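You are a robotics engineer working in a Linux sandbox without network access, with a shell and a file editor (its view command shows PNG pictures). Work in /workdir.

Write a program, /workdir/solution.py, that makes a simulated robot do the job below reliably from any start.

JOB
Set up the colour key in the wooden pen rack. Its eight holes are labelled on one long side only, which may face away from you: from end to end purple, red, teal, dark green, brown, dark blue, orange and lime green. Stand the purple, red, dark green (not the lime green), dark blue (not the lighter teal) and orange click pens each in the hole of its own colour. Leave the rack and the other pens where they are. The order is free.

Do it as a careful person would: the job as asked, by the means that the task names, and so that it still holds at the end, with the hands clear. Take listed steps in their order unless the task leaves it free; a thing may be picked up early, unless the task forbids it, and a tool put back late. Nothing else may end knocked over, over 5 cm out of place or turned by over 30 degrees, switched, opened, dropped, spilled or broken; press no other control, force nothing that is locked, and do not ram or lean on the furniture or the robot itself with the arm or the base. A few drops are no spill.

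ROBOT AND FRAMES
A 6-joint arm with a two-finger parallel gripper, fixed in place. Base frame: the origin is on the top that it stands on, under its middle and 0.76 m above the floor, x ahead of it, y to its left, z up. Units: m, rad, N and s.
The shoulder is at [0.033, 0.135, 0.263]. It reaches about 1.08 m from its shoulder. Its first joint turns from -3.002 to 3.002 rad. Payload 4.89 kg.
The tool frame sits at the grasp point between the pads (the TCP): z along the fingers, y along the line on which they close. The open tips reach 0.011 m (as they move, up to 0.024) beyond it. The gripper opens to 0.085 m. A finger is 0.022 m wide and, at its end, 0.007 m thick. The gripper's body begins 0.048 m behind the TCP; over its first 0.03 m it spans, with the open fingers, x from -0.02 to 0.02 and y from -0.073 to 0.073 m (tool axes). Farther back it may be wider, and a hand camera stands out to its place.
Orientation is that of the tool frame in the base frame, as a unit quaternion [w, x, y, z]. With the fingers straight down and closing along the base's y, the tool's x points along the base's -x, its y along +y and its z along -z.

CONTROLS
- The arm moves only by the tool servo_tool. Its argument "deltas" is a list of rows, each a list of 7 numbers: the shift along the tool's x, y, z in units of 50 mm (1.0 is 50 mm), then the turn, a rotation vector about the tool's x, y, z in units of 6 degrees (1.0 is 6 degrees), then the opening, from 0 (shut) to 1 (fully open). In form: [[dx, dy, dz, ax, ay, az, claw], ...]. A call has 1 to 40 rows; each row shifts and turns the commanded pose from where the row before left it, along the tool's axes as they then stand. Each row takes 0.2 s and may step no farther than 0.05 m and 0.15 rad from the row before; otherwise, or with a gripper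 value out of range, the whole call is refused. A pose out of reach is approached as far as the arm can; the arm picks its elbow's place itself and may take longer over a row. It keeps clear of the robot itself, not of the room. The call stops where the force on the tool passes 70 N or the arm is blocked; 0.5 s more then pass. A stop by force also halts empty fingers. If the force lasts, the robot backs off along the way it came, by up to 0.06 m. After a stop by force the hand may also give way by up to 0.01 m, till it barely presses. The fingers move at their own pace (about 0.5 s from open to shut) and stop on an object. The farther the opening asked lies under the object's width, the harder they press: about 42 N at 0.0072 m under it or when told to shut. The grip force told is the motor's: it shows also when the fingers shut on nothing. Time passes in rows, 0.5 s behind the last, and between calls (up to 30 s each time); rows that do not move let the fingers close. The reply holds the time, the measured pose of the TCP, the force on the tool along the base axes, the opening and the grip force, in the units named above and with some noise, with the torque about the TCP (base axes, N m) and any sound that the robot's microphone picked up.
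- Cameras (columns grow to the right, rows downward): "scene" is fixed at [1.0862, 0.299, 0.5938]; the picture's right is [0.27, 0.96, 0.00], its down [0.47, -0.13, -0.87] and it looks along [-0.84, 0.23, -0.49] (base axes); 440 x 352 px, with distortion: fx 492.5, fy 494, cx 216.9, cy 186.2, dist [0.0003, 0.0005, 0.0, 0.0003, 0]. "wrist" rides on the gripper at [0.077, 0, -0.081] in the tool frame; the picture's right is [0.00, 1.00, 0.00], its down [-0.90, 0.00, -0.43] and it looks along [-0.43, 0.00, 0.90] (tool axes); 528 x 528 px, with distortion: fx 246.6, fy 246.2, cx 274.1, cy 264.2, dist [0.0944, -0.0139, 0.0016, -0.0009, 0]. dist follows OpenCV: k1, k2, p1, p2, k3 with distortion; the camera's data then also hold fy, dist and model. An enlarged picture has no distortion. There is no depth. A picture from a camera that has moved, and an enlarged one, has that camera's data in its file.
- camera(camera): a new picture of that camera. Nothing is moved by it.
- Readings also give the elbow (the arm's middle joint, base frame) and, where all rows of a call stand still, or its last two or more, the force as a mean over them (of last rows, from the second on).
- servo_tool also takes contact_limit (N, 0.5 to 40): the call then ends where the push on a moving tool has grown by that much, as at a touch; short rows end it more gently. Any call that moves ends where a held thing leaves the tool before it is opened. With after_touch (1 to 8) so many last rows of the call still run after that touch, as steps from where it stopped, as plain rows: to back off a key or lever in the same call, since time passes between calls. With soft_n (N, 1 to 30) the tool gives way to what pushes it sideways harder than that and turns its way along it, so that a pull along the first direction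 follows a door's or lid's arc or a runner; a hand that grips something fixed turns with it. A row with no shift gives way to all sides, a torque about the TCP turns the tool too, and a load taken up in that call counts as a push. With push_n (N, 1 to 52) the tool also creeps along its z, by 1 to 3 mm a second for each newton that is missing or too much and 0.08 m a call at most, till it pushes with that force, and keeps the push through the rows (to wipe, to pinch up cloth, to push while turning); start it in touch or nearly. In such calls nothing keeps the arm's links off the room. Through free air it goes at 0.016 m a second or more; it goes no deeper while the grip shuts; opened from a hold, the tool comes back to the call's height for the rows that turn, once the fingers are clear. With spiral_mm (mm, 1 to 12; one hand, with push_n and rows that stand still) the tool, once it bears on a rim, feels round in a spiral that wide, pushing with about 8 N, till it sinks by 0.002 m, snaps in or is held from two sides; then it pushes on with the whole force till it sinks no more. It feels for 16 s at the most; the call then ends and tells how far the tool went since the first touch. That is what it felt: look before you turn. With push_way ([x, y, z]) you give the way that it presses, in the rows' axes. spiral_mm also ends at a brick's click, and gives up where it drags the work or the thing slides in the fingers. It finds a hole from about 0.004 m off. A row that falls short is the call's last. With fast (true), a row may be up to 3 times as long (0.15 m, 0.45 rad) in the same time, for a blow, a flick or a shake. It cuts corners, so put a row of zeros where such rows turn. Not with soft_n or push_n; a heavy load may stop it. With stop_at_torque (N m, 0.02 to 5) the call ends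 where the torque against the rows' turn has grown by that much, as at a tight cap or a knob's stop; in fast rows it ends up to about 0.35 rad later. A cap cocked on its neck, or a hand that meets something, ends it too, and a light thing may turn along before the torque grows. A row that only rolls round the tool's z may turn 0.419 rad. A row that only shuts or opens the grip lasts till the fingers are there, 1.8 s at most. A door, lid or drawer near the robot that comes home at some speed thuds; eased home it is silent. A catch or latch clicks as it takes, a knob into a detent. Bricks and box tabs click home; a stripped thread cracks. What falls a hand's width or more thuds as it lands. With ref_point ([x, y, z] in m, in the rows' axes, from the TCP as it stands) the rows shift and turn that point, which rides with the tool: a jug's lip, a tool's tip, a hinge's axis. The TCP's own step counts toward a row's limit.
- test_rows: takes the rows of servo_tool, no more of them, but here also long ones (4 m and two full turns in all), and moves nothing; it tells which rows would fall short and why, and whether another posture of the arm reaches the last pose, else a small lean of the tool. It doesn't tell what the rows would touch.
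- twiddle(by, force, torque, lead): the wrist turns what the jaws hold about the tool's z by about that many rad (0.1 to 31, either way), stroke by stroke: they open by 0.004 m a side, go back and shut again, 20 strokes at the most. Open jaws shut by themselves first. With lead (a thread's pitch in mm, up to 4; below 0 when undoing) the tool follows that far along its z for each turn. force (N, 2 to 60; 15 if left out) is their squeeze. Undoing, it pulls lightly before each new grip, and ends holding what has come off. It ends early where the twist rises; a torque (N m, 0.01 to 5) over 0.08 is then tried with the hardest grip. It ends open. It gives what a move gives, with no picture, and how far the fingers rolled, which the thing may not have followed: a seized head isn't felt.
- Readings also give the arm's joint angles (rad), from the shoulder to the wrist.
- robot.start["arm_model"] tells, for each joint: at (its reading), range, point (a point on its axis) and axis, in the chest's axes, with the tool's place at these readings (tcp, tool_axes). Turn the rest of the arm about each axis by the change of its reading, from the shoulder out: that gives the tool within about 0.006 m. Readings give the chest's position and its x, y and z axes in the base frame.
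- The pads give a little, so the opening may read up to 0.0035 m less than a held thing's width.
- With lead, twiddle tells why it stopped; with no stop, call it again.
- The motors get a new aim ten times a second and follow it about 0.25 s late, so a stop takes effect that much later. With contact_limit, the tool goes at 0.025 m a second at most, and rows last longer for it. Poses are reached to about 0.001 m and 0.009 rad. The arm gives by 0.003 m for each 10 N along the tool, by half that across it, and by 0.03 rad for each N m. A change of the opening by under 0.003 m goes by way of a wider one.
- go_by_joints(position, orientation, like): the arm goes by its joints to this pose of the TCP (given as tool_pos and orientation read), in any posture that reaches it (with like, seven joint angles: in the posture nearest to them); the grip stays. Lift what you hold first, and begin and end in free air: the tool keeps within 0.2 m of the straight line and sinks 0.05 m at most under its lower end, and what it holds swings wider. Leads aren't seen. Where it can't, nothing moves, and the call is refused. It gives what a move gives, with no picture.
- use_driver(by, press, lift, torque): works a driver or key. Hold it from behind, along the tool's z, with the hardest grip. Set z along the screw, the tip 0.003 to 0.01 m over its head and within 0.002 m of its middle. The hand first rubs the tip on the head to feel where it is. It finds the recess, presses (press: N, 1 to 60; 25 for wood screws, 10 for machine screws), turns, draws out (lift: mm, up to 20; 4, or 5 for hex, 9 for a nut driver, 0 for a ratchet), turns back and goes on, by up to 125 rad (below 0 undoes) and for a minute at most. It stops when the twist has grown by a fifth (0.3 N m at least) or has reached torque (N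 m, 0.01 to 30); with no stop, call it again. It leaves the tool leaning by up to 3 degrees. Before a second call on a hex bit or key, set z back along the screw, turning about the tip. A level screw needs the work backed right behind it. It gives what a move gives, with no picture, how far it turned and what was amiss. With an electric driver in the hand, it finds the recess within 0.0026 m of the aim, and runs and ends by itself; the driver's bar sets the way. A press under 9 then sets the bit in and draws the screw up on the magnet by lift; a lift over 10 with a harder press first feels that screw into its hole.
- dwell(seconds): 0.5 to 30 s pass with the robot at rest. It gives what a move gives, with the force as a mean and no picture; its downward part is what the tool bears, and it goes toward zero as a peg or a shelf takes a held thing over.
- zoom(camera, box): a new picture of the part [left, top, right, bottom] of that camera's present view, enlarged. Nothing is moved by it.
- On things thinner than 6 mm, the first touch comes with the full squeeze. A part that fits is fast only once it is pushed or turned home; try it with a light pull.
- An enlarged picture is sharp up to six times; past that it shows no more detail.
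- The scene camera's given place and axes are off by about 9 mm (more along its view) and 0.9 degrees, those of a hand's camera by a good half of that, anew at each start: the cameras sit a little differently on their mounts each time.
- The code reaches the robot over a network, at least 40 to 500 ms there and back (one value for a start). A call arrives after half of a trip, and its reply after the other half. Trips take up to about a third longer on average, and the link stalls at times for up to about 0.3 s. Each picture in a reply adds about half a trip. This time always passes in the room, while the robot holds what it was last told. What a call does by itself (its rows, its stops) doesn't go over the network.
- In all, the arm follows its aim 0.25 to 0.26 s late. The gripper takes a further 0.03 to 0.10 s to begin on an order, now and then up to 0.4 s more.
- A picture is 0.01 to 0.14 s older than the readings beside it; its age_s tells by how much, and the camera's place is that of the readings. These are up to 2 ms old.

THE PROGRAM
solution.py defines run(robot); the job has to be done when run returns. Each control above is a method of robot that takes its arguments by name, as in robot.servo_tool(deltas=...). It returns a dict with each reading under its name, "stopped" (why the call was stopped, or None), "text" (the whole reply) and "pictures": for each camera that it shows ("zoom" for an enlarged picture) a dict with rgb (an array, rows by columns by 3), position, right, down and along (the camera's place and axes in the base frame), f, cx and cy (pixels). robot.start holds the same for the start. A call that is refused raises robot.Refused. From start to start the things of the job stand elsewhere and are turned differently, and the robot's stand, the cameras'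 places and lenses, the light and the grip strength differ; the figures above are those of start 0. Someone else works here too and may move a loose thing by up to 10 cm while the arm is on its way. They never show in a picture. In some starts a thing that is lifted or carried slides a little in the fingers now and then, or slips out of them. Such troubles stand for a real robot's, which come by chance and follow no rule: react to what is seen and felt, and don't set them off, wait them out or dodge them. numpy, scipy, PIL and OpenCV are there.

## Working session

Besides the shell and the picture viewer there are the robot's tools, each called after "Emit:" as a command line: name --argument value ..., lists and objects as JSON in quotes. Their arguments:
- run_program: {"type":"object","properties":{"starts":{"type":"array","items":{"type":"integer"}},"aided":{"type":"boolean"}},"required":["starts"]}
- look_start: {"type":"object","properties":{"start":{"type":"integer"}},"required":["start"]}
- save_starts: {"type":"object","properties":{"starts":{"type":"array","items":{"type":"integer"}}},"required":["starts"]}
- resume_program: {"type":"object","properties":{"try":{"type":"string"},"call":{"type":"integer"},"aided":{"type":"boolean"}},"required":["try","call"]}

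Start 0 reads:
time: 0.0
tool_pos: [0.6133, 0.2476, 0.3223]
orientation: [0.0, -0.001, 1.0, 0.0]
force: [-0.5, -0.3, 0.0]
wrist_torque: [0.0, 0.02, -0.01]
opening: 0.0852
finger_force: 0.1
joint angles: [0.197, 0.274, 0.0, 1.574, 1.85, 1.571, 0.197]
elbow: [0.1707, 0.0291, 0.6727]
chest position: [-0.0012, 0.0, 0.2629]
chest axes: [[1.0, 0.001, 0.0], [-0.001, 1.0, 0.0], [0.0, 0.0, 1.0]]
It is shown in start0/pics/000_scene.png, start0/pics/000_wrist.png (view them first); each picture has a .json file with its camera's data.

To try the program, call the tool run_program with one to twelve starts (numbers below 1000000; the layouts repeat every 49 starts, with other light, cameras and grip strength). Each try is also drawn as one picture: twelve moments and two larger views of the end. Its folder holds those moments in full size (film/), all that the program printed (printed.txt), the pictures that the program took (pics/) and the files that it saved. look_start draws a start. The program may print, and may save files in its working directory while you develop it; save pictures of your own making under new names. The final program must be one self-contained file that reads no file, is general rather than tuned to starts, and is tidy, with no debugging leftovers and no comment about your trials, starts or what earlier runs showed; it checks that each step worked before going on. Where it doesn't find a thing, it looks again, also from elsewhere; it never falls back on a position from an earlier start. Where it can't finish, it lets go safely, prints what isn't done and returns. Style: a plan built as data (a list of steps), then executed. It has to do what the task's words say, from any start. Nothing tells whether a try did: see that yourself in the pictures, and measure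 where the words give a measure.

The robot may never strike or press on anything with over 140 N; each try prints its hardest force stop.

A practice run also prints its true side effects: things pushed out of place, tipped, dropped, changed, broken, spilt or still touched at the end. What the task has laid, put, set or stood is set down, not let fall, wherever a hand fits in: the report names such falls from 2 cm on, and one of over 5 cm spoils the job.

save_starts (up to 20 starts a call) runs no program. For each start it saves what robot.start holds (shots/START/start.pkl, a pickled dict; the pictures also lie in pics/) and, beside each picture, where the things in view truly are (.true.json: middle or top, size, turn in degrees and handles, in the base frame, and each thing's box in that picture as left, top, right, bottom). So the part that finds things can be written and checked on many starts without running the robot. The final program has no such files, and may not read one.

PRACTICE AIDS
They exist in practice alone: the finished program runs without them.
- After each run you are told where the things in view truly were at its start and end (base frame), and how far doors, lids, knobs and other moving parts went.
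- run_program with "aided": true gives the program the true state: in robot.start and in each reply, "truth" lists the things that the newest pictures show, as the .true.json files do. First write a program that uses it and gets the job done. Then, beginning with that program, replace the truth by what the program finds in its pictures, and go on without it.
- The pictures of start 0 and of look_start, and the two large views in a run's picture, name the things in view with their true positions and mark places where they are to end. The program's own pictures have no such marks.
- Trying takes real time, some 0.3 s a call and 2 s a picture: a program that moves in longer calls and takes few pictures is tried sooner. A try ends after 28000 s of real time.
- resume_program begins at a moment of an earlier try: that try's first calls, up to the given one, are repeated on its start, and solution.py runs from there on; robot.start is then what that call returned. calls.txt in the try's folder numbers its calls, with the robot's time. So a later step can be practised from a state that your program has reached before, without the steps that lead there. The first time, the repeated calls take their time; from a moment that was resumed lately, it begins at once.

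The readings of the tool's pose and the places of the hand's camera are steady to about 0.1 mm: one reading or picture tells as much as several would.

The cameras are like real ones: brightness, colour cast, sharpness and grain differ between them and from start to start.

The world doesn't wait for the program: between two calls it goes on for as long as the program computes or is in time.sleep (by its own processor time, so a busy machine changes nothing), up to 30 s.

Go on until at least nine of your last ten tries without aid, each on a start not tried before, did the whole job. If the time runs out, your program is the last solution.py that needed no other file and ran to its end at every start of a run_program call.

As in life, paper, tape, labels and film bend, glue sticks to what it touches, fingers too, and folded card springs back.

```bash
cd /workdir; ls -laR . | head -50; cat start0/pics/*.json; nproc; free -g; python3 -c "import cv2, scipy, numpy; print(cv2.__version__, scipy.__version__, numpy.__version__)"
```

```text
.:
total 16
drwxr-xr-x  4 agent agent 4096 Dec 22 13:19 .
drwxr-xr-x 22 root  root  4096 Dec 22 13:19 ..
drwxr-xr-x  2 agent agent 4096 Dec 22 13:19 pics
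drwxr-xr-x  3 agent agent 4096 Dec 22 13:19 start0

./pics:
total 8
drwxr-xr-x 2 agent agent 4096 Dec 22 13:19 .
drwxr-xr-x 4 agent agent 4096 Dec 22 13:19 ..

./start0:
total 12
drwxr-xr-x 3 agent agent 4096 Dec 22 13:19 .
drwxr-xr-x 4 agent agent 4096 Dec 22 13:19 ..
drwxr-xr-x 2 agent agent 4096 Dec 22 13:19 pics

./start0/pics:
total 556
drwxr-xr-x 2 agent agent   4096 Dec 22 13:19 .
drwxr-xr-x 3 agent agent   4096 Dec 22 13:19 ..
-rw-r--r-- 1 agent agent    269 Jan  1  1970 000_scene.json
-rw-r--r-- 1 agent agent 225204 Jan  1  1970 000_scene.png
-rw-r--r-- 1 agent agent    274 Jan  1  1970 000_wrist.json
-rw-r--r-- 1 agent agent 326602 Jan  1  1970 000_wrist.png
{"position": [1.0862, 0.299, 0.5938], "right": [0.2675, 0.9635, 0.0], "down": [0.4731, -0.1314, -0.8712], "along": [-0.8394, 0.2331, -0.491], "f": 492.5, "cx": 216.9, "cy": 186.2, "fy": 494.0, "dist": [0.0003, 0.0005, 0.0, 0.0003, 0], "model": "radial", "age_s": 0.113}{"position": [0.5351, 0.2462, 0.4037], "right": [-0.0016, 1.0, 0.0021], "down": [0.9023, 0.0006, 0.4313], "along": [0.4313, 0.0025, -0.9023], "f": 246.6, "cx": 274.1, "cy": 264.2, "fy": 246.2, "dist": [0.0944, -0.0139, 0.0016, -0.0009, 0], "model": "radial", "age_s": 0.094}2
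               total        used        free      shared  buff/cache   available
Mem:               3           0           3           0           0           3
Swap:              0           0           0
4.12.0 1.16.1 2.3.5
```

View /workdir/start0/pics/000_scene.png

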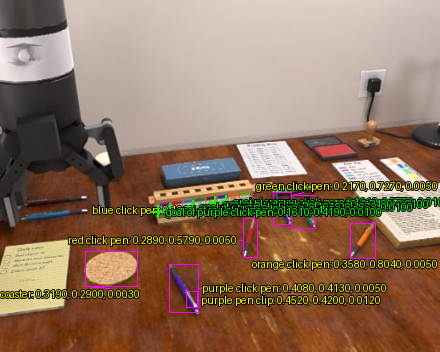

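View /workdir/start0/pics/000_wrist.png

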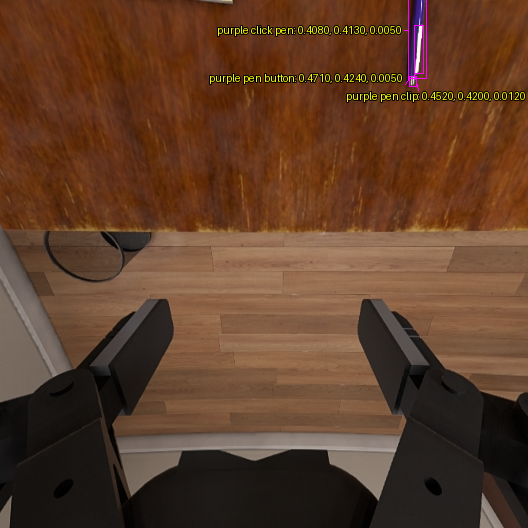

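Emit:
save_starts --starts '[0,1,2,3,4,5,6,7,8,9,10,11,12,13,14,15,16,17,18,19]'

```text
shots/0: start.pkl, pics/000_scene.true.json, pics/000_wrist.true.json
shots/1: start.pkl, pics/000_scene.true.json, pics/000_wrist.true.json
shots/2: start.pkl, pics/000_scene.true.json, pics/000_wrist.true.json
shots/3: start.pkl, pics/000_scene.true.json, pics/000_wrist.true.json
shots/4: start.pkl, pics/000_scene.true.json, pics/000_wrist.true.json
shots/5: start.pkl, pics/000_scene.true.json, pics/000_wrist.true.json
shots/6: start.pkl, pics/000_scene.true.json, pics/000_wrist.true.json
shots/7: start.pkl, pics/000_scene.true.json, pics/000_wrist.true.json
shots/8: start.pkl, pics/000_scene.true.json, pics/000_wrist.true.json
shots/9: start.pkl, pics/000_scene.true.json, pics/000_wrist.true.json
shots/10: start.pkl, pics/000_scene.true.json, pics/000_wrist.true.json
shots/11: start.pkl, pics/000_scene.true.json, pics/000_wrist.true.json
shots/12: start.pkl, pics/000_scene.true.json, pics/000_wrist.true.json
shots/13: start.pkl, pics/000_scene.true.json, pics/000_wrist.true.json
shots/14: start.pkl, pics/000_scene.true.json, pics/000_wrist.true.json
shots/15: start.pkl, pics/000_scene.true.json, pics/000_wrist.true.json
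shots/16: start.pkl, pics/000_scene.true.json, pics/000_wrist.true.json
shots/17: start.pkl, pics/000_scene.true.json, pics/000_wrist.true.json
shots/18: start.pkl, pics/000_scene.true.json, pics/000_wrist.true.json
shots/19: start.pkl, pics/000_scene.true.json, pics/000_wrist.true.json
```

Emit:
look_start --start 1

```text
time: 0.0
tool_pos: [0.3473, 0.4231, 0.2821]
orientation: [0.0, 0.0, 1.0, 0.0]
force: [0.4, 0.4, 0.6]
wrist_torque: [0.03, -0.02, -0.03]
opening: 0.085
finger_force: 0.1
joint angles: [0.709, 0.086, 0.0, 1.911, 1.997, 1.571, 0.709]
elbow: [0.0807, 0.0292, 0.6876]
chest position: [-0.0001, 0.0002, 0.263]
chest axes: [[1.0, 0.0004, 0.0], [-0.0004, 1.0, 0.0], [0.0, 0.0, 1.0]]
pictures: runs/002_start1/pics/000_scene.png, runs/002_start1/pics/000_wrist.png
```

```bash
cd /workdir; ls shots/0/pics; cat shots/0/pics/000_scene.true.json; echo; cat shots/0/pics/000_wrist.true.json; echo; python3 -c "
import pickle
s=pickle.load(open('shots/0/start.pkl','rb'))
for k,v in s.items():
    if k=='pictures':
        for c,p in v.items():
            print(c,{a:(b if a!='rgb' else b.shape) for a,b in p.items()})
    else: print(k,v)
"
```

```text
000_scene.json
000_scene.png
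000_scene.true.json
000_wrist.json
000_wrist.png
000_wrist.true.json
{"time_s": 0.0, "things": [{"name": "orange click pen", "centre": [0.358, 0.804, 0.005], "size": [0.134, 0.01, 0.01], "yaw": -48.0, "tilt": 0, "foot_top_z": [0.0, 0.01], "box": [350, 223, 375, 258]}, {"name": "orange rack hole", "top": [0.161, 0.575, 0.01], "size": [0.014, 0.014], "yaw": 90.0}, {"name": "blue click pen", "centre": [0.192, 0.687, 0.005], "size": [0.134, 0.01, 0.01], "yaw": 175.0, "tilt": 0, "foot_top_z": [0.0, 0.01], "box": [273, 192, 291, 224]}, {"name": "blue rack hole", "top": [0.161, 0.549, 0.01], "size": [0.014, 0.014], "yaw": 90.0}, {"name": "green click pen", "centre": [0.217, 0.727, 0.005], "size": [0.134, 0.01, 0.01], "yaw": 180.0, "tilt": 0, "foot_top_z": [0.0, 0.01], "box": [291, 195, 315, 228]}, {"name": "green rack hole", "top": [0.161, 0.497, 0.01], "size": [0.014, 0.014], "yaw": 90.0}, {"name": "red click pen", "centre": [0.289, 0.579, 0.005], "size": [0.134, 0.01, 0.01], "yaw": -26.0, "tilt": 0, "foot_top_z": [0.0, 0.01], "box": [243, 218, 257, 257]}, {"name": "red rack hole", "top": [0.161, 0.445, 0.01], "size": [0.014, 0.014], "yaw": 90.0}, {"name": "purple click pen", "centre": [0.408, 0.413, 0.005], "size": [0.134, 0.01, 0.01], "yaw": -170.0, "tilt": 0, "foot_top_z": [0.0, 0.01], "box": [169, 264, 198, 312]}, {"name": "purple rack hole", "top": [0.161, 0.419, 0.01], "size": [0.014, 0.014], "yaw": 90.0}, {"name": "purple pen clip", "centre": [0.452, 0.42, 0.012], "moves": "turns", "axis": [-0.17, 0.98, 0.0], "pivot": [0.471, 0.424, 0.012], "now": -0.0, "shut_open": [0.0, 9.0], "box": [186, 291, 197, 307]}, {"name": "purple pen button", "centre": [0.471, 0.424, 0.005], "moves": "slides", "axis": [-0.98, -0.17, 0.0], "now": -0.0, "shut_open": [0.0, 0.008]}, {"name": "coaster",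 "centre": [0.319, 0.29, 0.003], "size": [0.1, 0.1, 0.006], "yaw": 90.0, "tilt": 0, "foot_top_z": [0.0, 0.006], "box": [85, 251, 137, 286]}]}
{"time_s": 0.0, "things": [{"name": "orange click pen", "centre": [0.358, 0.804, 0.005], "size": [0.134, 0.01, 0.01], "yaw": -48.0, "tilt": 0, "foot_top_z": [0.0, 0.01]}, {"name": "orange rack hole", "top": [0.161, 0.575, 0.01], "size": [0.014, 0.014], "yaw": 90.0}, {"name": "blue click pen", "centre": [0.192, 0.687, 0.005], "size": [0.134, 0.01, 0.01], "yaw": 175.0, "tilt": 0, "foot_top_z": [0.0, 0.01]}, {"name": "blue rack hole", "top": [0.161, 0.549, 0.01], "size": [0.014, 0.014], "yaw": 90.0}, {"name": "green click pen", "centre": [0.217, 0.727, 0.005], "size": [0.134, 0.01, 0.01], "yaw": 180.0, "tilt": 0, "foot_top_z": [0.0, 0.01]}, {"name": "green rack hole", "top": [0.161, 0.497, 0.01], "size": [0.014, 0.014], "yaw": 90.0}, {"name": "red click pen", "centre": [0.289, 0.579, 0.005], "size": [0.134, 0.01, 0.01], "yaw": -26.0, "tilt": 0, "foot_top_z": [0.0, 0.01]}, {"name": "red rack hole", "top": [0.161, 0.445, 0.01], "size": [0.014, 0.014], "yaw": 90.0}, {"name": "purple click pen", "centre": [0.408, 0.413, 0.005], "size": [0.134, 0.01, 0.01], "yaw": -170.0, "tilt": 0, "foot_top_z": [0.0, 0.01], "box": [408, -14, 426, 78]}, {"name": "purple rack hole", "top": [0.161, 0.419, 0.01], "size": [0.014, 0.014], "yaw": 90.0}, {"name": "purple pen clip", "centre": [0.452, 0.42, 0.012], "moves": "turns", "axis": [-0.17, 0.98, 0.0], "pivot": [0.471, 0.424, 0.012], "now": -0.0, "shut_open": [0.0, 9.0], "box": [414, 25, 423, 73]}, {"name": "purple pen button", "centre": [0.471, 0.424, 0.005], "moves": "slides", "axis": [-0.98, -0.17, 0.0], "now": -0.0, "shut_open": [0.0, 0.008], "box": [409, 76, 416, 86]}, {"name": "coaster", "centre": [0.319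, 0.29, 0.003], "size": [0.1, 0.1, 0.006], "yaw": 90.0, "tilt": 0, "foot_top_z": [0.0, 0.006]}]}
stopped None
text time: 0.0
tool_pos: [0.6133, 0.2476, 0.3223]
orientation: [0.0, -0.001, 1.0, 0.0]
force: [-0.5, -0.3, 0.0]
wrist_torque: [0.0, 0.02, -0.01]
opening: 0.0852
finger_force: 0.1
joint angles: [0.197, 0.274, 0.0, 1.574, 1.85, 1.571, 0.197]
elbow: [0.1707, 0.0291, 0.6727]
chest position: [-0.0012, 0.0, 0.2629]
chest axes: [[1.0, 0.001, 0.0], [-0.001, 1.0, 0.0], [0.0, 0.0, 1.0]]
time 0.0
tool_pos [0.6133, 0.2476, 0.3223]
orientation [0.0, -0.001, 1.0, 0.0]
force [-0.5, -0.3, 0.0]
wrist_torque [0.0, 0.02, -0.01]
opening 0.0852
finger_force 0.1
joint angles [0.197, 0.274, 0.0, 1.574, 1.85, 1.571, 0.197]
elbow [0.1707, 0.0291, 0.6727]
chest position [-0.0012, 0.0, 0.2629]
chest axes [[1.0, 0.001, 0.0], [-0.001, 1.0, 0.0], [0.0, 0.0, 1.0]]
scene {'position': array([1.0862, 0.299 , 0.5938]), 'right': array([0.2675, 0.9635, 0.    ]), 'down': array([ 0.4731, -0.1314, -0.8712]), 'along': array([-0.8394,  0.2331, -0.491 ]), 'f': 492.5, 'cx': 216.9, 'cy': 186.2, 'fy': 494.0, 'dist': array([0.0003, 0.0005, 0.    , 0.0003, 0.    ]), 'model': 'radial', 'age_s': 0.113, 'rgb': (352, 440, 3)}
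wrist {'position': array([0.5351, 0.2462, 0.4037]), 'right': array([-0.0016,  1.    ,  0.0021]), 'down': array([9.023e-01, 6.000e-04, 4.313e-01]), 'along': array([ 0.4313,  0.0025, -0.9023]), 'f': 246.6, 'cx': 274.1, 'cy': 264.2, 'fy': 246.2, 'dist': array([ 0.0944, -0.0139,  0.0016, -0.0009,  0.    ]), 'model': 'radial', 'age_s': 0.094, 'rgb': (528, 528, 3)}
arm_model {'at': [0.19687, 0.27419, 0.0, 1.57516, 1.85005, 1.57132, 0.19635], 'range': [[-2.96706, 2.96706], [-1.65806, 1.95477], [0.0, 0.0], [0.03491, 2.86234], [-1.15192, 4.76475], [-2.96706, 2.96706], [-3.05433, 3.05433]], 'point': [[0.06, 0.0, 0.0], [0.033, 0.1353, 0.0], [0.033, 0.1353, 0.0], [0.1715, 0.0294, 0.4092], [0.5411, 0.1031, 0.3014], [0.5163, 0.2276, 0.3014], [0.6144, 0.2471, 0.2015]], 'axis': [[0.0, 0.0, 1.0], [-0.1955, 0.9807, 0.0], [0.0, 0.0, 0.0], [-0.1955, 0.9807, 0.0], [0.1955, -0.9807, 0.0], [-0.9807, -0.1955, -0.0007], [0.0008, -0.0003, -1.0]], 'slides': [False, False, False, False, False, False, False], 'tcp': [0.6145, 0.2471, 0.0594], 'tool_axes': [[-1.0, -0.0005, -0.0008], [-0.0005, 1.0, -0.0003], [0.0008, -0.0003, -1.0]]}
```

Emit:
save_starts --starts '[20,21,22,23,24,25,26,27,28,29]'

```text
shots/20: start.pkl, pics/000_scene.true.json, pics/000_wrist.true.json
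shots/21: start.pkl, pics/000_scene.true.json, pics/000_wrist.true.json
shots/22: start.pkl, pics/000_scene.true.json, pics/000_wrist.true.json
shots/23: start.pkl, pics/000_scene.true.json, pics/000_wrist.true.json
shots/24: start.pkl, pics/000_scene.true.json, pics/000_wrist.true.json
shots/25: start.pkl, pics/000_scene.true.json, pics/000_wrist.true.json
shots/26: start.pkl, pics/000_scene.true.json, pics/000_wrist.true.json
shots/27: start.pkl, pics/000_scene.true.json, pics/000_wrist.true.json
shots/28: start.pkl, pics/000_scene.true.json, pics/000_wrist.true.json
shots/29: start.pkl, pics/000_scene.true.json, pics/000_wrist.true.json
```

View /workdir/runs/002_start1/pics/000_wrist.png

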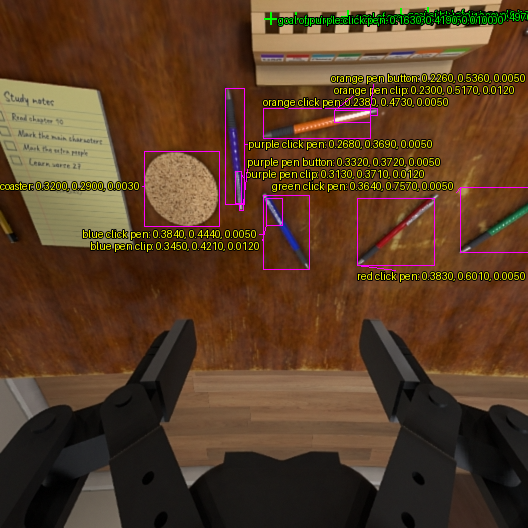

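```bash
cd /workdir; mkdir -p dev; cat > dev/mont.py <<'E'
import pickle,numpy as np,cv2,json
from PIL import Image
for k,rng in enumerate([range(0,12),range(12,24)]):
    ims=[]
    for i in rng:
        s=pickle.load(open(f'shots/{i}/start.pkl','rb'))
        im=cv2.resize(s['pictures']['scene']['rgb'],(500,400)); cv2.putText(im,str(i),(5,25),0,0.8,(255,255,0),2); ims.append(im)
    Image.fromarray(np.vstack([np.hstack(ims[r*4:r*4+4]) for r in range(3)])).save(f'dev/m{k}.png')
for i in range(30):
    s=pickle.load(open(f'shots/{i}/start.pkl','rb'))
    t=json.load(open(f'shots/{i}/pics/000_scene.true.json'))['things']
    sc=s['pictures']['scene']; w=s['pictures']['wrist']
    print(i,s['tool_pos'],s['orientation'],s['chest position'],sc['position'],sc['f'],sc['rgb'].shape,w['f'],w['rgb'].shape)
    for x in t:
        if 'click pen' in x['name'] or x['name'] in('purple rack hole','orange rack hole') or not any(c in x['name'] for c in['pen','hole']): print('     ',x['name'],x.get('centre',x.get('top')),x.get('yaw'),x.get('size'))
E
python3 dev/mont.py
```

```text
0 [0.6133, 0.2476, 0.3223] [0.0, -0.001, 1.0, 0.0] [-0.0012, 0.0, 0.2629] [1.0862 0.299  0.5938] 492.5 (352, 440, 3) 246.6 (528, 528, 3)
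      orange click pen [0.358, 0.804, 0.005] -48.0 [0.134, 0.01, 0.01]
      orange rack hole [0.161, 0.575, 0.01] 90.0 [0.014, 0.014]
      blue click pen [0.192, 0.687, 0.005] 175.0 [0.134, 0.01, 0.01]
      green click pen [0.217, 0.727, 0.005] 180.0 [0.134, 0.01, 0.01]
      red click pen [0.289, 0.579, 0.005] -26.0 [0.134, 0.01, 0.01]
      purple click pen [0.408, 0.413, 0.005] -170.0 [0.134, 0.01, 0.01]
      purple rack hole [0.161, 0.419, 0.01] 90.0 [0.014, 0.014]
      coaster [0.319, 0.29, 0.003] 90.0 [0.1, 0.1, 0.006]
1 [0.3473, 0.4231, 0.2821] [0.0, 0.0, 1.0, 0.0] [-0.0001, 0.0002, 0.263] [0.7783 0.0823 0.638 ] 426.2 (352, 440, 3) 246.6 (528, 528, 3)
      orange click pen [0.238, 0.473, 0.005] -80.0 [0.134, 0.01, 0.01]
      orange rack hole [0.162, 0.575, 0.01] 90.0 [0.014, 0.014]
      blue click pen [0.384, 0.444, 0.005] 31.0 [0.134, 0.01, 0.01]
      green click pen [0.364, 0.757, 0.005] -44.0 [0.134, 0.01, 0.01]
      red click pen [0.383, 0.601, 0.005] -41.0 [0.134, 0.01, 0.01]
      purple click pen [0.268, 0.369, 0.005] -177.0 [0.134, 0.01, 0.01]
      purple rack hole [0.163, 0.419, 0.01] 90.0 [0.014, 0.014]
      coaster [0.32, 0.29, 0.003] 90.0 [0.1, 0.1, 0.006]
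2 [0.0648, 0.6173, 0.2816] [0.0, 0.0, 1.0, 0.0] [-0.0001, -0.0, 0.263] [0.8547 0.6653 0.7302] 483.7 (352, 440, 3) 246.6 (528, 528, 3)
      orange click pen [0.36, 0.81, 0.005] -25.0 [0.134, 0.01, 0.01]
      orange rack hole [0.162, 0.575, 0.01] 90.0 [0.014, 0.014]
      blue click pen [0.289, 0.595, 0.005] 91.0 [0.134, 0.01, 0.01]
      green click pen [0.247, 0.724, 0.005] -84.0 [0.134, 0.01, 0.01]
      red click pen [0.381, 0.6, 0.005] -26.0 [0.134, 0.01, 0.01]
      purple click pen [0.335, 0.397, 0.005] -16.0 [0.134, 0.01, 0.01]
      purple rack hole [0.163, 0.419, 0.01] 90.0 [0.014, 0.014]
      ruler [0.088, 0.55, 0.002] 89.0 [0.312, 0.034, 0.003]
3 [0.1938, 0.6078, 0.2898] [0.0, 0.0, 1.0, 0.0] [-0.0001, 0.0001, 0.2628] [ 1.1202 -0.1003  0.7398] 492.5 (352, 440, 3) 246.6 (528, 528, 3)
      orange click pen [0.418, 0.71, 0.005] 24.0 [0.134, 0.01, 0.01]
      orange rack hole [0.162, 0.575, 0.01] 90.0 [0.014, 0.014]
      blue click pen [0.238, 0.65, 0.005] -170.0 [0.134, 0.01, 0.01]
      green click pen [0.373, 0.808, 0.005] 139.0 [0.134, 0.01, 0.01]
      red click pen [0.391, 0.425, 0.005] 5.0 [0.134, 0.01, 0.01]
      purple click pen [0.361, 0.521, 0.005] 133.0 [0.134, 0.01, 0.01]
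      purple rack hole [0.163, 0.419, 0.01] 90.0 [0.014, 0.014]
      ruler [0.088, 0.55, 0.002] 89.0 [0.312, 0.034, 0.003]
      lime green click pen [0.16, 0.765, 0.005] 90.0 [0.134, 0.01, 0.01]
4 [0.2539, 0.37, 0.2754] [0.0, 0.0, 1.0, 0.0] [-0.0001, 0.0001, 0.263] [0.8406 0.7475 0.7321] 492.5 (352, 440, 3) 246.6 (528, 528, 3)
      orange click pen [0.3, 0.619, 0.005] 146.0 [0.134, 0.01, 0.01]
      orange rack hole [0.162, 0.575, 0.01] 90.0 [0.014, 0.014]
      blue click pen [0.281, 0.415, 0.005] -6.0 [0.134, 0.01, 0.01]
      green click pen [0.268, 0.746, 0.005] -89.0 [0.134, 0.01, 0.01]
      red click pen [0.43, 0.443, 0.005] 154.0 [0.134, 0.01, 0.01]
      purple click pen [0.153, 0.364, 0.005] -178.0 [0.134, 0.01, 0.01]
      purple rack hole [0.163, 0.419, 0.01] 90.0 [0.014, 0.014]
      coaster [0.32, 0.29, 0.003] 90.0 [0.1, 0.1, 0.006]
5 [0.2189, 0.5465, 0.2351] [0.0, 0.0, 1.0, 0.0] [-0.0001, 0.0, 0.263] [0.8733 0.2611 0.6743] 434.5 (352, 440, 3) 246.6 (528, 528, 3)
      orange click pen [0.433, 0.724, 0.005] 98.0 [0.134, 0.01, 0.01]
      orange rack hole [0.162, 0.575, 0.01] 90.0 [0.014, 0.014]
      blue click pen [0.228, 0.571, 0.005] -87.0 [0.134, 0.01, 0.01]
      green click pen [0.26, 0.782, 0.005] -90.0 [0.134, 0.01, 0.01]
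      red click pen [0.334, 0.566, 0.005] 8.0 [0.134, 0.01, 0.01]
      purple click pen [0.344, 0.403, 0.005] 145.0 [0.134, 0.01, 0.01]
      purple rack hole [0.163, 0.419, 0.01] 90.0 [0.014, 0.014]
      ruler [0.088, 0.55, 0.002] 89.0 [0.312, 0.034, 0.003]
6 [0.3564, 0.4262, 0.3303] [0.0, 0.0, 1.0, 0.0] [0.0002, 0.0002, 0.2631] [1.0061 1.0992 0.8602] 492.5 (352, 440, 3) 246.6 (528, 528, 3)
      orange click pen [0.318, 0.788, 0.005] 29.0 [0.134, 0.01, 0.01]
      orange rack hole [0.162, 0.575, 0.01] 90.0 [0.014, 0.014]
      blue click pen [0.387, 0.657, 0.005] -147.0 [0.134, 0.01, 0.01]
      green click pen [0.226, 0.725, 0.005] 93.0 [0.134, 0.01, 0.01]
      red click pen [0.227, 0.494, 0.005] 81.0 [0.134, 0.01, 0.01]
      purple click pen [0.337, 0.576, 0.005] 30.0 [0.134, 0.01, 0.01]
      purple rack hole [0.163, 0.419, 0.01] 90.0 [0.014, 0.014]
      coaster [0.32, 0.29, 0.003] 90.0 [0.1, 0.1, 0.006]
7 [0.3563, 0.3519, 0.2685] [0.0, 0.0, 1.0, 0.0] [-0.0001, -0.0001, 0.263] [0.949  0.6391 0.6407] 492.5 (352, 440, 3) 246.6 (528, 528, 3)
      orange click pen [0.33, 0.834, 0.005] -21.0 [0.134, 0.01, 0.01]
      orange rack hole [0.162, 0.575, 0.01] 90.0 [0.014, 0.014]
      blue click pen [0.308, 0.713, 0.005] -173.0 [0.134, 0.01, 0.01]
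      green click pen [0.335, 0.68, 0.005] -180.0 [0.134, 0.01, 0.01]
      red click pen [0.291, 0.457, 0.005] -86.0 [0.134, 0.01, 0.01]
      purple click pen [0.386, 0.381, 0.005] -15.0 [0.134, 0.01, 0.01]
      purple rack hole [0.163, 0.419, 0.01] 90.0 [0.014, 0.014]
      coaster [0.32, 0.29, 0.003] 90.0 [0.1, 0.1, 0.006]
      notepad [0.305, 0.145, 0.003] 87.0 [0.127, 0.201, 0.006]
8 [0.2801, 0.5835, 0.2561] [0.0, 0.0, 1.0, 0.0] [-0.0001, -0.0001, 0.263] [0.7503 0.5184 0.8346] 476.0 (352, 440, 3) 246.6 (528, 528, 3)
      orange click pen [0.256, 0.669, 0.005] 155.0 [0.134, 0.01, 0.01]
      orange rack hole [0.162, 0.575, 0.01] 90.0 [0.014, 0.014]
      blue click pen [0.421, 0.74, 0.005] 36.0 [0.134, 0.01, 0.01]
      green click pen [0.214, 0.742, 0.005] 179.0 [0.134, 0.01, 0.01]
      red click pen [0.372, 0.577, 0.005] -12.0 [0.134, 0.01, 0.01]
      purple click pen [0.435, 0.398, 0.005] -77.0 [0.134, 0.01, 0.01]
      purple rack hole [0.163, 0.419, 0.01] 90.0 [0.014, 0.014]
9 [0.0463, 0.5589, 0.2469] [0.0, 0.0, 1.0, -0.001] [-0.0, 0.0001, 0.263] [0.8893 0.4276 0.6697] 460.1 (352, 440, 3) 246.6 (528, 528, 3)
      orange click pen [0.338, 0.555, 0.005] -65.0 [0.134, 0.01, 0.01]
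      orange rack hole [0.162, 0.575, 0.01] 90.0 [0.014, 0.014]
      blue click pen [0.311, 0.777, 0.005] 4.0 [0.134, 0.01, 0.01]
      green click pen [0.253, 0.676, 0.005] 74.0 [0.134, 0.01, 0.01]
      red click pen [0.331, 0.435, 0.005] -20.0 [0.134, 0.01, 0.01]
      purple click pen [0.391, 0.367, 0.005] -165.0 [0.134, 0.01, 0.01]
      purple rack hole [0.163, 0.419, 0.01] 90.0 [0.014, 0.014]
      ruler [0.088, 0.55, 0.002] 89.0 [0.312, 0.034, 0.003]
10 [0.3723, 0.2484, 0.2327] [0.0, 0.0, 1.0, 0.0] [0.0001, -0.0001, 0.263] [0.8736 0.1038 0.5778] 424.7 (352, 440, 3) 246.6 (528, 528, 3)
      orange click pen [0.257, 0.709, 0.005] 69.0 [0.134, 0.01, 0.01]
      orange rack hole [0.162, 0.575, 0.01] 90.0 [0.014, 0.014]
      blue click pen [0.407, 0.424, 0.005] 177.0 [0.134, 0.01, 0.01]
      green click pen [0.372, 0.79, 0.005] -143.0 [0.134, 0.01, 0.01]
      red click pen [0.393, 0.623, 0.005] -65.0 [0.134, 0.01, 0.01]
      purple click pen [0.313, 0.371, 0.005] -22.0 [0.134, 0.01, 0.01]
      purple rack hole [0.163, 0.419, 0.01] 90.0 [0.014, 0.014]
      coaster [0.32, 0.29, 0.003] 90.0 [0.1, 0.1, 0.006]
      notepad [0.305, 0.145, 0.003] 87.0 [0.127, 0.201, 0.006]
11 [-0.0739, 0.6152, 0.3219] [0.0, 0.0, 1.0, 0.0] [0.0001, -0.0001, 0.2629] [1.1888 0.2889 0.746 ] 492.5 (352, 440, 3) 246.6 (528, 528, 3)
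      orange click pen [0.427, 0.422, 0.005] 92.0 [0.134, 0.01, 0.01]
      orange rack hole [0.162, 0.575, 0.01] 90.0 [0.014, 0.014]
      blue click pen [0.412, 0.604, 0.005] 154.0 [0.134, 0.01, 0.01]
      green click pen [0.314, 0.794, 0.005] -117.0 [0.134, 0.01, 0.01]
      red click pen [0.351, 0.413, 0.005] -6.0 [0.134, 0.01, 0.01]
      purple click pen [0.329, 0.512, 0.005] -8.0 [0.134, 0.01, 0.01]
      purple rack hole [0.163, 0.419, 0.01] 90.0 [0.014, 0.014]
      reading plan sheet [-0.06, 0.75, 0.0] None None
      ruler [0.088, 0.55, 0.002] 89.0 [0.312, 0.034, 0.003]
12 [0.483, 0.2814, 0.3158] [0.0, 0.0, 1.0, 0.0] [-0.0012, 0.0, 0.2631] [1.1117 0.8838 0.9097] 492.5 (352, 440, 3) 246.6 (528, 528, 3)
      orange click pen [0.206, 0.718, 0.005] 120.0 [0.134, 0.01, 0.01]
      orange rack hole [0.161, 0.575, 0.01] 90.0 [0.014, 0.014]
      blue click pen [0.409, 0.558, 0.005] -149.0 [0.134, 0.01, 0.01]
      green click pen [0.357, 0.777, 0.005] 154.0 [0.134, 0.01, 0.01]
      red click pen [0.252, 0.471, 0.005] -64.0 [0.134, 0.01, 0.01]
      purple click pen [0.317, 0.602, 0.005] -151.0 [0.134, 0.01, 0.01]
      purple rack hole [0.161, 0.419, 0.01] 90.0 [0.014, 0.014]
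      coaster [0.319, 0.29, 0.003] 90.0 [0.1, 0.1, 0.006]
      notepad [0.303, 0.145, 0.003] 87.0 [0.127, 0.201, 0.006]
      left table drawer [0.469, 0.27, -0.09] None None
13 [0.383, 0.3216, 0.257] [0.0, 0.0, 1.0, 0.0] [0.0001, -0.0001, 0.263] [0.6049 0.7501 0.8017] 464.5 (352, 440, 3) 246.6 (528, 528, 3)
      orange click pen [0.281, 0.539, 0.005] -1.0 [0.134, 0.01, 0.01]
      orange rack hole [0.162, 0.575, 0.01] 90.0 [0.014, 0.014]
      blue click pen [0.412, 0.365, 0.005] 174.0 [0.134, 0.01, 0.01]
      green click pen [0.234, 0.677, 0.005] 37.0 [0.134, 0.01, 0.01]
      red click pen [0.319, 0.485, 0.005] 162.0 [0.134, 0.01, 0.01]
      purple click pen [0.349, 0.425, 0.005] -3.0 [0.134, 0.01, 0.01]
      purple rack hole [0.163, 0.419, 0.01] 90.0 [0.014, 0.014]
      coaster [0.32, 0.29, 0.003] 90.0 [0.1, 0.1, 0.006]
14 [0.0001, 0.5649, 0.263] [0.0, 0.0, 1.0, 0.0] [-0.0001, 0.0002, 0.2631] [1.2331 0.3734 0.8086] 492.5 (352, 440, 3) 246.6 (528, 528, 3)
      orange click pen [0.174, 0.698, 0.005] 174.0 [0.134, 0.01, 0.01]
      orange rack hole [0.162, 0.575, 0.01] 90.0 [0.014, 0.014]
      blue click pen [0.272, 0.543, 0.005] 38.0 [0.134, 0.01, 0.01]
      green click pen [0.309, 0.78, 0.005] -95.0 [0.134, 0.01, 0.01]
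      red click pen [0.275, 0.422, 0.005] 43.0 [0.134, 0.01, 0.01]
      purple click pen [0.428, 0.518, 0.005] -6.0 [0.134, 0.01, 0.01]
      purple rack hole [0.163, 0.419, 0.01] 90.0 [0.014, 0.014]
      ruler [0.088, 0.55, 0.002] 89.0 [0.312, 0.034, 0.003]
      reading plan sheet [-0.06, 0.75, 0.0] None None
15 [0.2916, 0.4767, 0.2225] [0.0, 0.0, 1.0, 0.0] [-0.0, 0.0001, 0.2631] [0.843  0.5316 0.7444] 463.0 (352, 440, 3) 246.6 (528, 528, 3)
      orange click pen [0.194, 0.695, 0.005] 61.0 [0.134, 0.01, 0.01]
      orange rack hole [0.162, 0.575, 0.01] 90.0 [0.014, 0.014]
      blue click pen [0.295, 0.76, 0.005] 45.0 [0.134, 0.01, 0.01]
      green click pen [0.335, 0.68, 0.005] -180.0 [0.134, 0.01, 0.01]
      red click pen [0.379, 0.423, 0.005] 177.0 [0.134, 0.01, 0.01]
      purple click pen [0.364, 0.382, 0.005] -166.0 [0.134, 0.01, 0.01]
      purple rack hole [0.163, 0.419, 0.01] 90.0 [0.014, 0.014]
      coaster [0.32, 0.29, 0.003] 90.0 [0.1, 0.1, 0.006]
16 [0.4002, 0.5013, 0.314] [0.0, 0.0, 1.0, 0.0] [0.0, 0.0003, 0.263] [0.8931 0.6204 0.7315] 487.3 (352, 440, 3) 246.6 (528, 528, 3)
      orange click pen [0.433, 0.788, 0.005] 70.0 [0.134, 0.01, 0.01]
      orange rack hole [0.162, 0.575, 0.01] 90.0 [0.014, 0.014]
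      blue click pen [0.287, 0.589, 0.005] 180.0 [0.134, 0.01, 0.01]
      green click pen [0.231, 0.761, 0.005] 114.0 [0.134, 0.01, 0.01]
      red click pen [0.416, 0.512, 0.005] -36.0 [0.134, 0.01, 0.01]
      purple click pen [0.274, 0.491, 0.005] 57.0 [0.134, 0.01, 0.01]
      purple rack hole [0.163, 0.419, 0.01] 90.0 [0.014, 0.014]
17 [0.2361, 0.4861, 0.2508] [0.0, 0.0, 1.0, 0.0] [-0.0, 0.0, 0.263] [0.9161 0.6443 0.6762] 492.5 (352, 440, 3) 246.6 (528, 528, 3)
      orange click pen [0.309, 0.597, 0.005] -122.0 [0.134, 0.01, 0.01]
      orange rack hole [0.162, 0.575, 0.01] 90.0 [0.014, 0.014]
      blue click pen [0.245, 0.627, 0.005] -93.0 [0.134, 0.01, 0.01]
      green click pen [0.261, 0.815, 0.005] 40.0 [0.134, 0.01, 0.01]
      red click pen [0.289, 0.481, 0.005] 24.0 [0.134, 0.01, 0.01]
      purple click pen [0.413, 0.398, 0.005] 67.0 [0.134, 0.01, 0.01]
      purple rack hole [0.163, 0.419, 0.01] 90.0 [0.014, 0.014]
      ruler [0.088, 0.55, 0.002] 89.0 [0.312, 0.034, 0.003]
18 [0.3901, 0.2303, 0.2339] [0.0, 0.0, 1.0, 0.0] [-0.0001, -0.0001, 0.2629] [0.8248 0.4189 0.7412] 421.4 (352, 440, 3) 246.6 (528, 528, 3)
      orange click pen [0.347, 0.796, 0.005] -176.0 [0.134, 0.01, 0.01]
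      orange rack hole [0.162, 0.575, 0.01] 90.0 [0.014, 0.014]
      blue click pen [0.244, 0.578, 0.005] -70.0 [0.134, 0.01, 0.01]
      green click pen [0.279, 0.765, 0.005] -174.0 [0.134, 0.01, 0.01]
      red click pen [0.259, 0.428, 0.005] 74.0 [0.134, 0.01, 0.01]
      purple click pen [0.415, 0.353, 0.005] 99.0 [0.134, 0.01, 0.01]
      purple rack hole [0.163, 0.419, 0.01] 90.0 [0.014, 0.014]
      coaster [0.32, 0.29, 0.003] 90.0 [0.1, 0.1, 0.006]
      notepad [0.305, 0.145, 0.003] 87.0 [0.127, 0.201, 0.006]
19 [0.2519, 0.4097, 0.2616] [0.0, 0.0, 1.0, 0.0] [0.0, 0.0, 0.2631] [0.8141 0.2824 0.7557] 463.7 (352, 440, 3) 246.6 (528, 528, 3)
      orange click pen [0.393, 0.662, 0.005] -28.0 [0.134, 0.01, 0.01]
      orange rack hole [0.162, 0.575, 0.01] 90.0 [0.014, 0.014]
      blue click pen [0.414, 0.6, 0.005] -10.0 [0.134, 0.01, 0.01]
      green click pen [0.294, 0.762, 0.005] 145.0 [0.134, 0.01, 0.01]
      red click pen [0.298, 0.463, 0.005] 162.0 [0.134, 0.01, 0.01]
      purple click pen [0.402, 0.435, 0.005] -99.0 [0.134, 0.01, 0.01]
      purple rack hole [0.163, 0.419, 0.01] 90.0 [0.014, 0.014]
      coaster [0.32, 0.29, 0.003] 90.0 [0.1, 0.1, 0.006]
      ruler [0.088, 0.55, 0.002] 89.0 [0.312, 0.034, 0.003]
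20 [0.3974, 0.3752, 0.2444] [0.0, 0.0, 1.0, 0.0] [0.0001, -0.0, 0.2629] [1.0934 0.8195 0.9472] 492.5 (352, 440, 3) 246.6 (528, 528, 3)
      orange click pen [0.362, 0.772, 0.005] -142.0 [0.134, 0.01, 0.01]
      orange rack hole [0.162, 0.575, 0.01] 90.0 [0.014, 0.014]
      blue click pen [0.299, 0.607, 0.005] -117.0 [0.134, 0.01, 0.01]
      green click pen [0.208, 0.713, 0.005] 86.0 [0.134, 0.01, 0.01]
      red click pen [0.298, 0.503, 0.005] 1.0 [0.134, 0.01, 0.01]
      purple click pen [0.409, 0.603, 0.005] -41.0 [0.134, 0.01, 0.01]
      purple rack hole [0.163, 0.419, 0.01] 90.0 [0.014, 0.014]
      coaster [0.32, 0.29, 0.003] 90.0 [0.1, 0.1, 0.006]
      notepad [0.305, 0.145, 0.003] 87.0 [0.127, 0.201, 0.006]
21 [0.1982, 0.6159, 0.2784] [0.0, 0.0, 1.0, 0.0] [-0.0001, -0.0, 0.263] [0.8522 0.551  0.7336] 471.1 (352, 440, 3) 246.6 (528, 528, 3)
      orange click pen [0.414, 0.565, 0.005] 21.0 [0.134, 0.01, 0.01]
      orange rack hole [0.162, 0.575, 0.01] 90.0 [0.014, 0.014]
      blue click pen [0.414, 0.708, 0.005] 50.0 [0.134, 0.01, 0.01]
      green click pen [0.276, 0.738, 0.005] -158.0 [0.134, 0.01, 0.01]
      red click pen [0.293, 0.604, 0.005] -52.0 [0.134, 0.01, 0.01]
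      purple click pen [0.374, 0.491, 0.005] 169.0 [0.134, 0.01, 0.01]
      purple rack hole [0.163, 0.419, 0.01] 90.0 [0.014, 0.014]
      ruler [0.088, 0.55, 0.002] 89.0 [0.312, 0.034, 0.003]
22 [0.4113, 0.3704, 0.2885] [0.0, 0.0, 1.0, 0.0] [-0.0002, 0.0001, 0.263] [1.2965 0.4035 0.7406] 492.5 (352, 440, 3) 246.6 (528, 528, 3)
      orange click pen [0.306, 0.523, 0.005] -154.0 [0.134, 0.01, 0.01]
      orange rack hole [0.162, 0.575, 0.01] 90.0 [0.014, 0.014]
      blue click pen [0.385, 0.721, 0.005] 142.0 [0.134, 0.01, 0.01]
      green click pen [0.264, 0.829, 0.005] -171.0 [0.134, 0.01, 0.01]
      red click pen [0.397, 0.617, 0.005] 155.0 [0.134, 0.01, 0.01]
      purple click pen [0.388, 0.413, 0.005] 175.0 [0.134, 0.01, 0.01]
      purple rack hole [0.163, 0.419, 0.01] 90.0 [0.014, 0.014]
      coaster [0.32, 0.29, 0.003] 90.0 [0.1, 0.1, 0.006]
23 [0.3757, 0.4168, 0.2844] [0.0, 0.0, 1.0, 0.0] [0.0001, -0.0001, 0.2631] [0.9413 0.7527 0.6368] 467.4 (352, 440, 3) 246.6 (528, 528, 3)
      orange click pen [0.41, 0.566, 0.005] 113.0 [0.134, 0.01, 0.01]
      orange rack hole [0.162, 0.575, 0.01] 90.0 [0.014, 0.014]
      blue click pen [0.427, 0.673, 0.005] 175.0 [0.134, 0.01, 0.01]
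      green click pen [0.38, 0.838, 0.005] 13.0 [0.134, 0.01, 0.01]
      red click pen [0.31, 0.403, 0.005] -137.0 [0.134, 0.01, 0.01]
      purple click pen [0.431, 0.36, 0.005] 97.0 [0.134, 0.01, 0.01]
      purple rack hole [0.163, 0.419, 0.01] 90.0 [0.014, 0.014]
24 [-0.0729, 0.5487, 0.2749] [0.0, 0.0, 1.0, 0.001] [-0.0001, 0.0002, 0.263] [0.8378 0.3566 0.7353] 373.9 (352, 440, 3) 246.6 (528, 528, 3)
      orange click pen [0.383, 0.776, 0.005] 125.0 [0.134, 0.01, 0.01]
      orange rack hole [0.162, 0.575, 0.01] 90.0 [0.014, 0.014]
      blue click pen [0.395, 0.338, 0.005] -107.0 [0.134, 0.01, 0.01]
      green click pen [0.221, 0.72, 0.005] 117.0 [0.134, 0.01, 0.01]
      red click pen [0.289, 0.394, 0.005] -19.0 [0.134, 0.01, 0.01]
      purple click pen [0.42, 0.506, 0.005] 168.0 [0.134, 0.01, 0.01]
      purple rack hole [0.163, 0.419, 0.01] 90.0 [0.014, 0.014]
      ruler [0.088, 0.55, 0.002] 89.0 [0.312, 0.034, 0.003]
      dial [-0.06, 0.31, 0.048] None None
      reading plan sheet [-0.06, 0.75, 0.0] None None
25 [0.6182, 0.2073, 0.3209] [0.0, 0.0, 1.0, 0.0] [-0.0011, 0.0001, 0.2629] [1.1951 0.8871 0.9019] 492.5 (352, 440, 3) 246.6 (528, 528, 3)
      orange click pen [0.418, 0.676, 0.005] -161.0 [0.134, 0.01, 0.01]
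      orange rack hole [0.161, 0.575, 0.01] 90.0 [0.014, 0.014]
      blue click pen [0.412, 0.528, 0.005] 170.0 [0.134, 0.01, 0.01]
      green click pen [0.264, 0.717, 0.005] -23.0 [0.134, 0.01, 0.01]
      red click pen [0.305, 0.452, 0.005] -8.0 [0.134, 0.01, 0.01]
      purple click pen [0.325, 0.407, 0.005] -171.0 [0.134, 0.01, 0.01]
      purple rack hole [0.161, 0.419, 0.01] 90.0 [0.014, 0.014]
      left table drawer [0.469, 0.27, -0.09] None None
      coaster [0.319, 0.29, 0.003] 90.0 [0.1, 0.1, 0.006]
26 [-0.093, 0.4647, 0.2427] [0.0, 0.0, 1.0, -0.001] [-0.0001, 0.0, 0.263] [0.8152 0.264  0.5933] 430.4 (352, 440, 3) 246.6 (528, 528, 3)
      orange click pen [0.393, 0.599, 0.005] -135.0 [0.134, 0.01, 0.01]
      orange rack hole [0.162, 0.575, 0.01] 90.0 [0.014, 0.014]
      blue click pen [0.291, 0.587, 0.005] -75.0 [0.134, 0.01, 0.01]
      green click pen [0.293, 0.745, 0.005] 129.0 [0.134, 0.01, 0.01]
      red click pen [0.291, 0.454, 0.005] 178.0 [0.134, 0.01, 0.01]
      purple click pen [0.404, 0.406, 0.005] 10.0 [0.134, 0.01, 0.01]
      purple rack hole [0.163, 0.419, 0.01] 90.0 [0.014, 0.014]
      dial [-0.06, 0.31, 0.048] None None
      kitchen timer [-0.06, 0.31, 0.017] 100.0 [0.062, 0.062, 0.034]
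      ruler [0.088, 0.55, 0.002] 89.0 [0.312, 0.034, 0.003]
27 [0.3363, 0.3729, 0.2429] [0.0, 0.0, 1.0, 0.0] [0.0001, -0.0, 0.263] [0.9674 0.3904 0.6456] 464.1 (352, 440, 3) 246.6 (528, 528, 3)
      orange click pen [0.34, 0.496, 0.005] -3.0 [0.134, 0.01, 0.01]
      orange rack hole [0.162, 0.575, 0.01] 90.0 [0.014, 0.014]
      blue click pen [0.26, 0.667, 0.005] 180.0 [0.134, 0.01, 0.01]
      green click pen [0.368, 0.785, 0.005] -97.0 [0.134, 0.01, 0.01]
      red click pen [0.354, 0.542, 0.005] 27.0 [0.134, 0.01, 0.01]
      purple click pen [0.427, 0.381, 0.005] -17.0 [0.134, 0.01, 0.01]
      purple rack hole [0.163, 0.419, 0.01] 90.0 [0.014, 0.014]
      coaster [0.32, 0.29, 0.003] 90.0 [0.1, 0.1, 0.006]
28 [0.5088, 0.2778, 0.308] [0.0, 0.0, 1.0, 0.0] [-0.0012, -0.0001, 0.2631] [0.8763 0.4645 0.7012] 462.2 (352, 440, 3) 246.6 (528, 528, 3)
      orange click pen [0.288, 0.593, 0.005] -143.0 [0.134, 0.01, 0.01]
      orange rack hole [0.161, 0.575, 0.01] 90.0 [0.014, 0.014]
      blue click pen [0.429, 0.602, 0.005] -4.0 [0.134, 0.01, 0.01]
      green click pen [0.291, 0.69, 0.005] 178.0 [0.134, 0.01, 0.01]
      red click pen [0.401, 0.468, 0.005] 25.0 [0.134, 0.01, 0.01]
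      purple click pen [0.432, 0.542, 0.005] 16.0 [0.134, 0.01, 0.01]
      purple rack hole [0.161, 0.419, 0.01] 90.0 [0.014, 0.014]
      coaster [0.319, 0.29, 0.003] 90.0 [0.1, 0.1, 0.006]
      notepad [0.303, 0.145, 0.003] 87.0 [0.127, 0.201, 0.006]
29 [0.2969, 0.505, 0.2979] [0.0, 0.0, 1.0, 0.0] [-0.0001, -0.0001, 0.2629] [0.9162 0.1709 0.5622] 489.7 (352, 440, 3) 246.6 (528, 528, 3)
      orange click pen [0.386, 0.565, 0.005] 43.0 [0.134, 0.01, 0.01]
      orange rack hole [0.162, 0.575, 0.01] 90.0 [0.014, 0.014]
      blue click pen [0.345, 0.596, 0.005] -166.0 [0.134, 0.01, 0.01]
      green click pen [0.184, 0.702, 0.005] -80.0 [0.134, 0.01, 0.01]
      red click pen [0.278, 0.431, 0.005] 11.0 [0.134, 0.01, 0.01]
      purple click pen [0.425, 0.447, 0.005] 32.0 [0.134, 0.01, 0.01]
      purple rack hole [0.163, 0.419, 0.01] 90.0 [0.014, 0.014]
```

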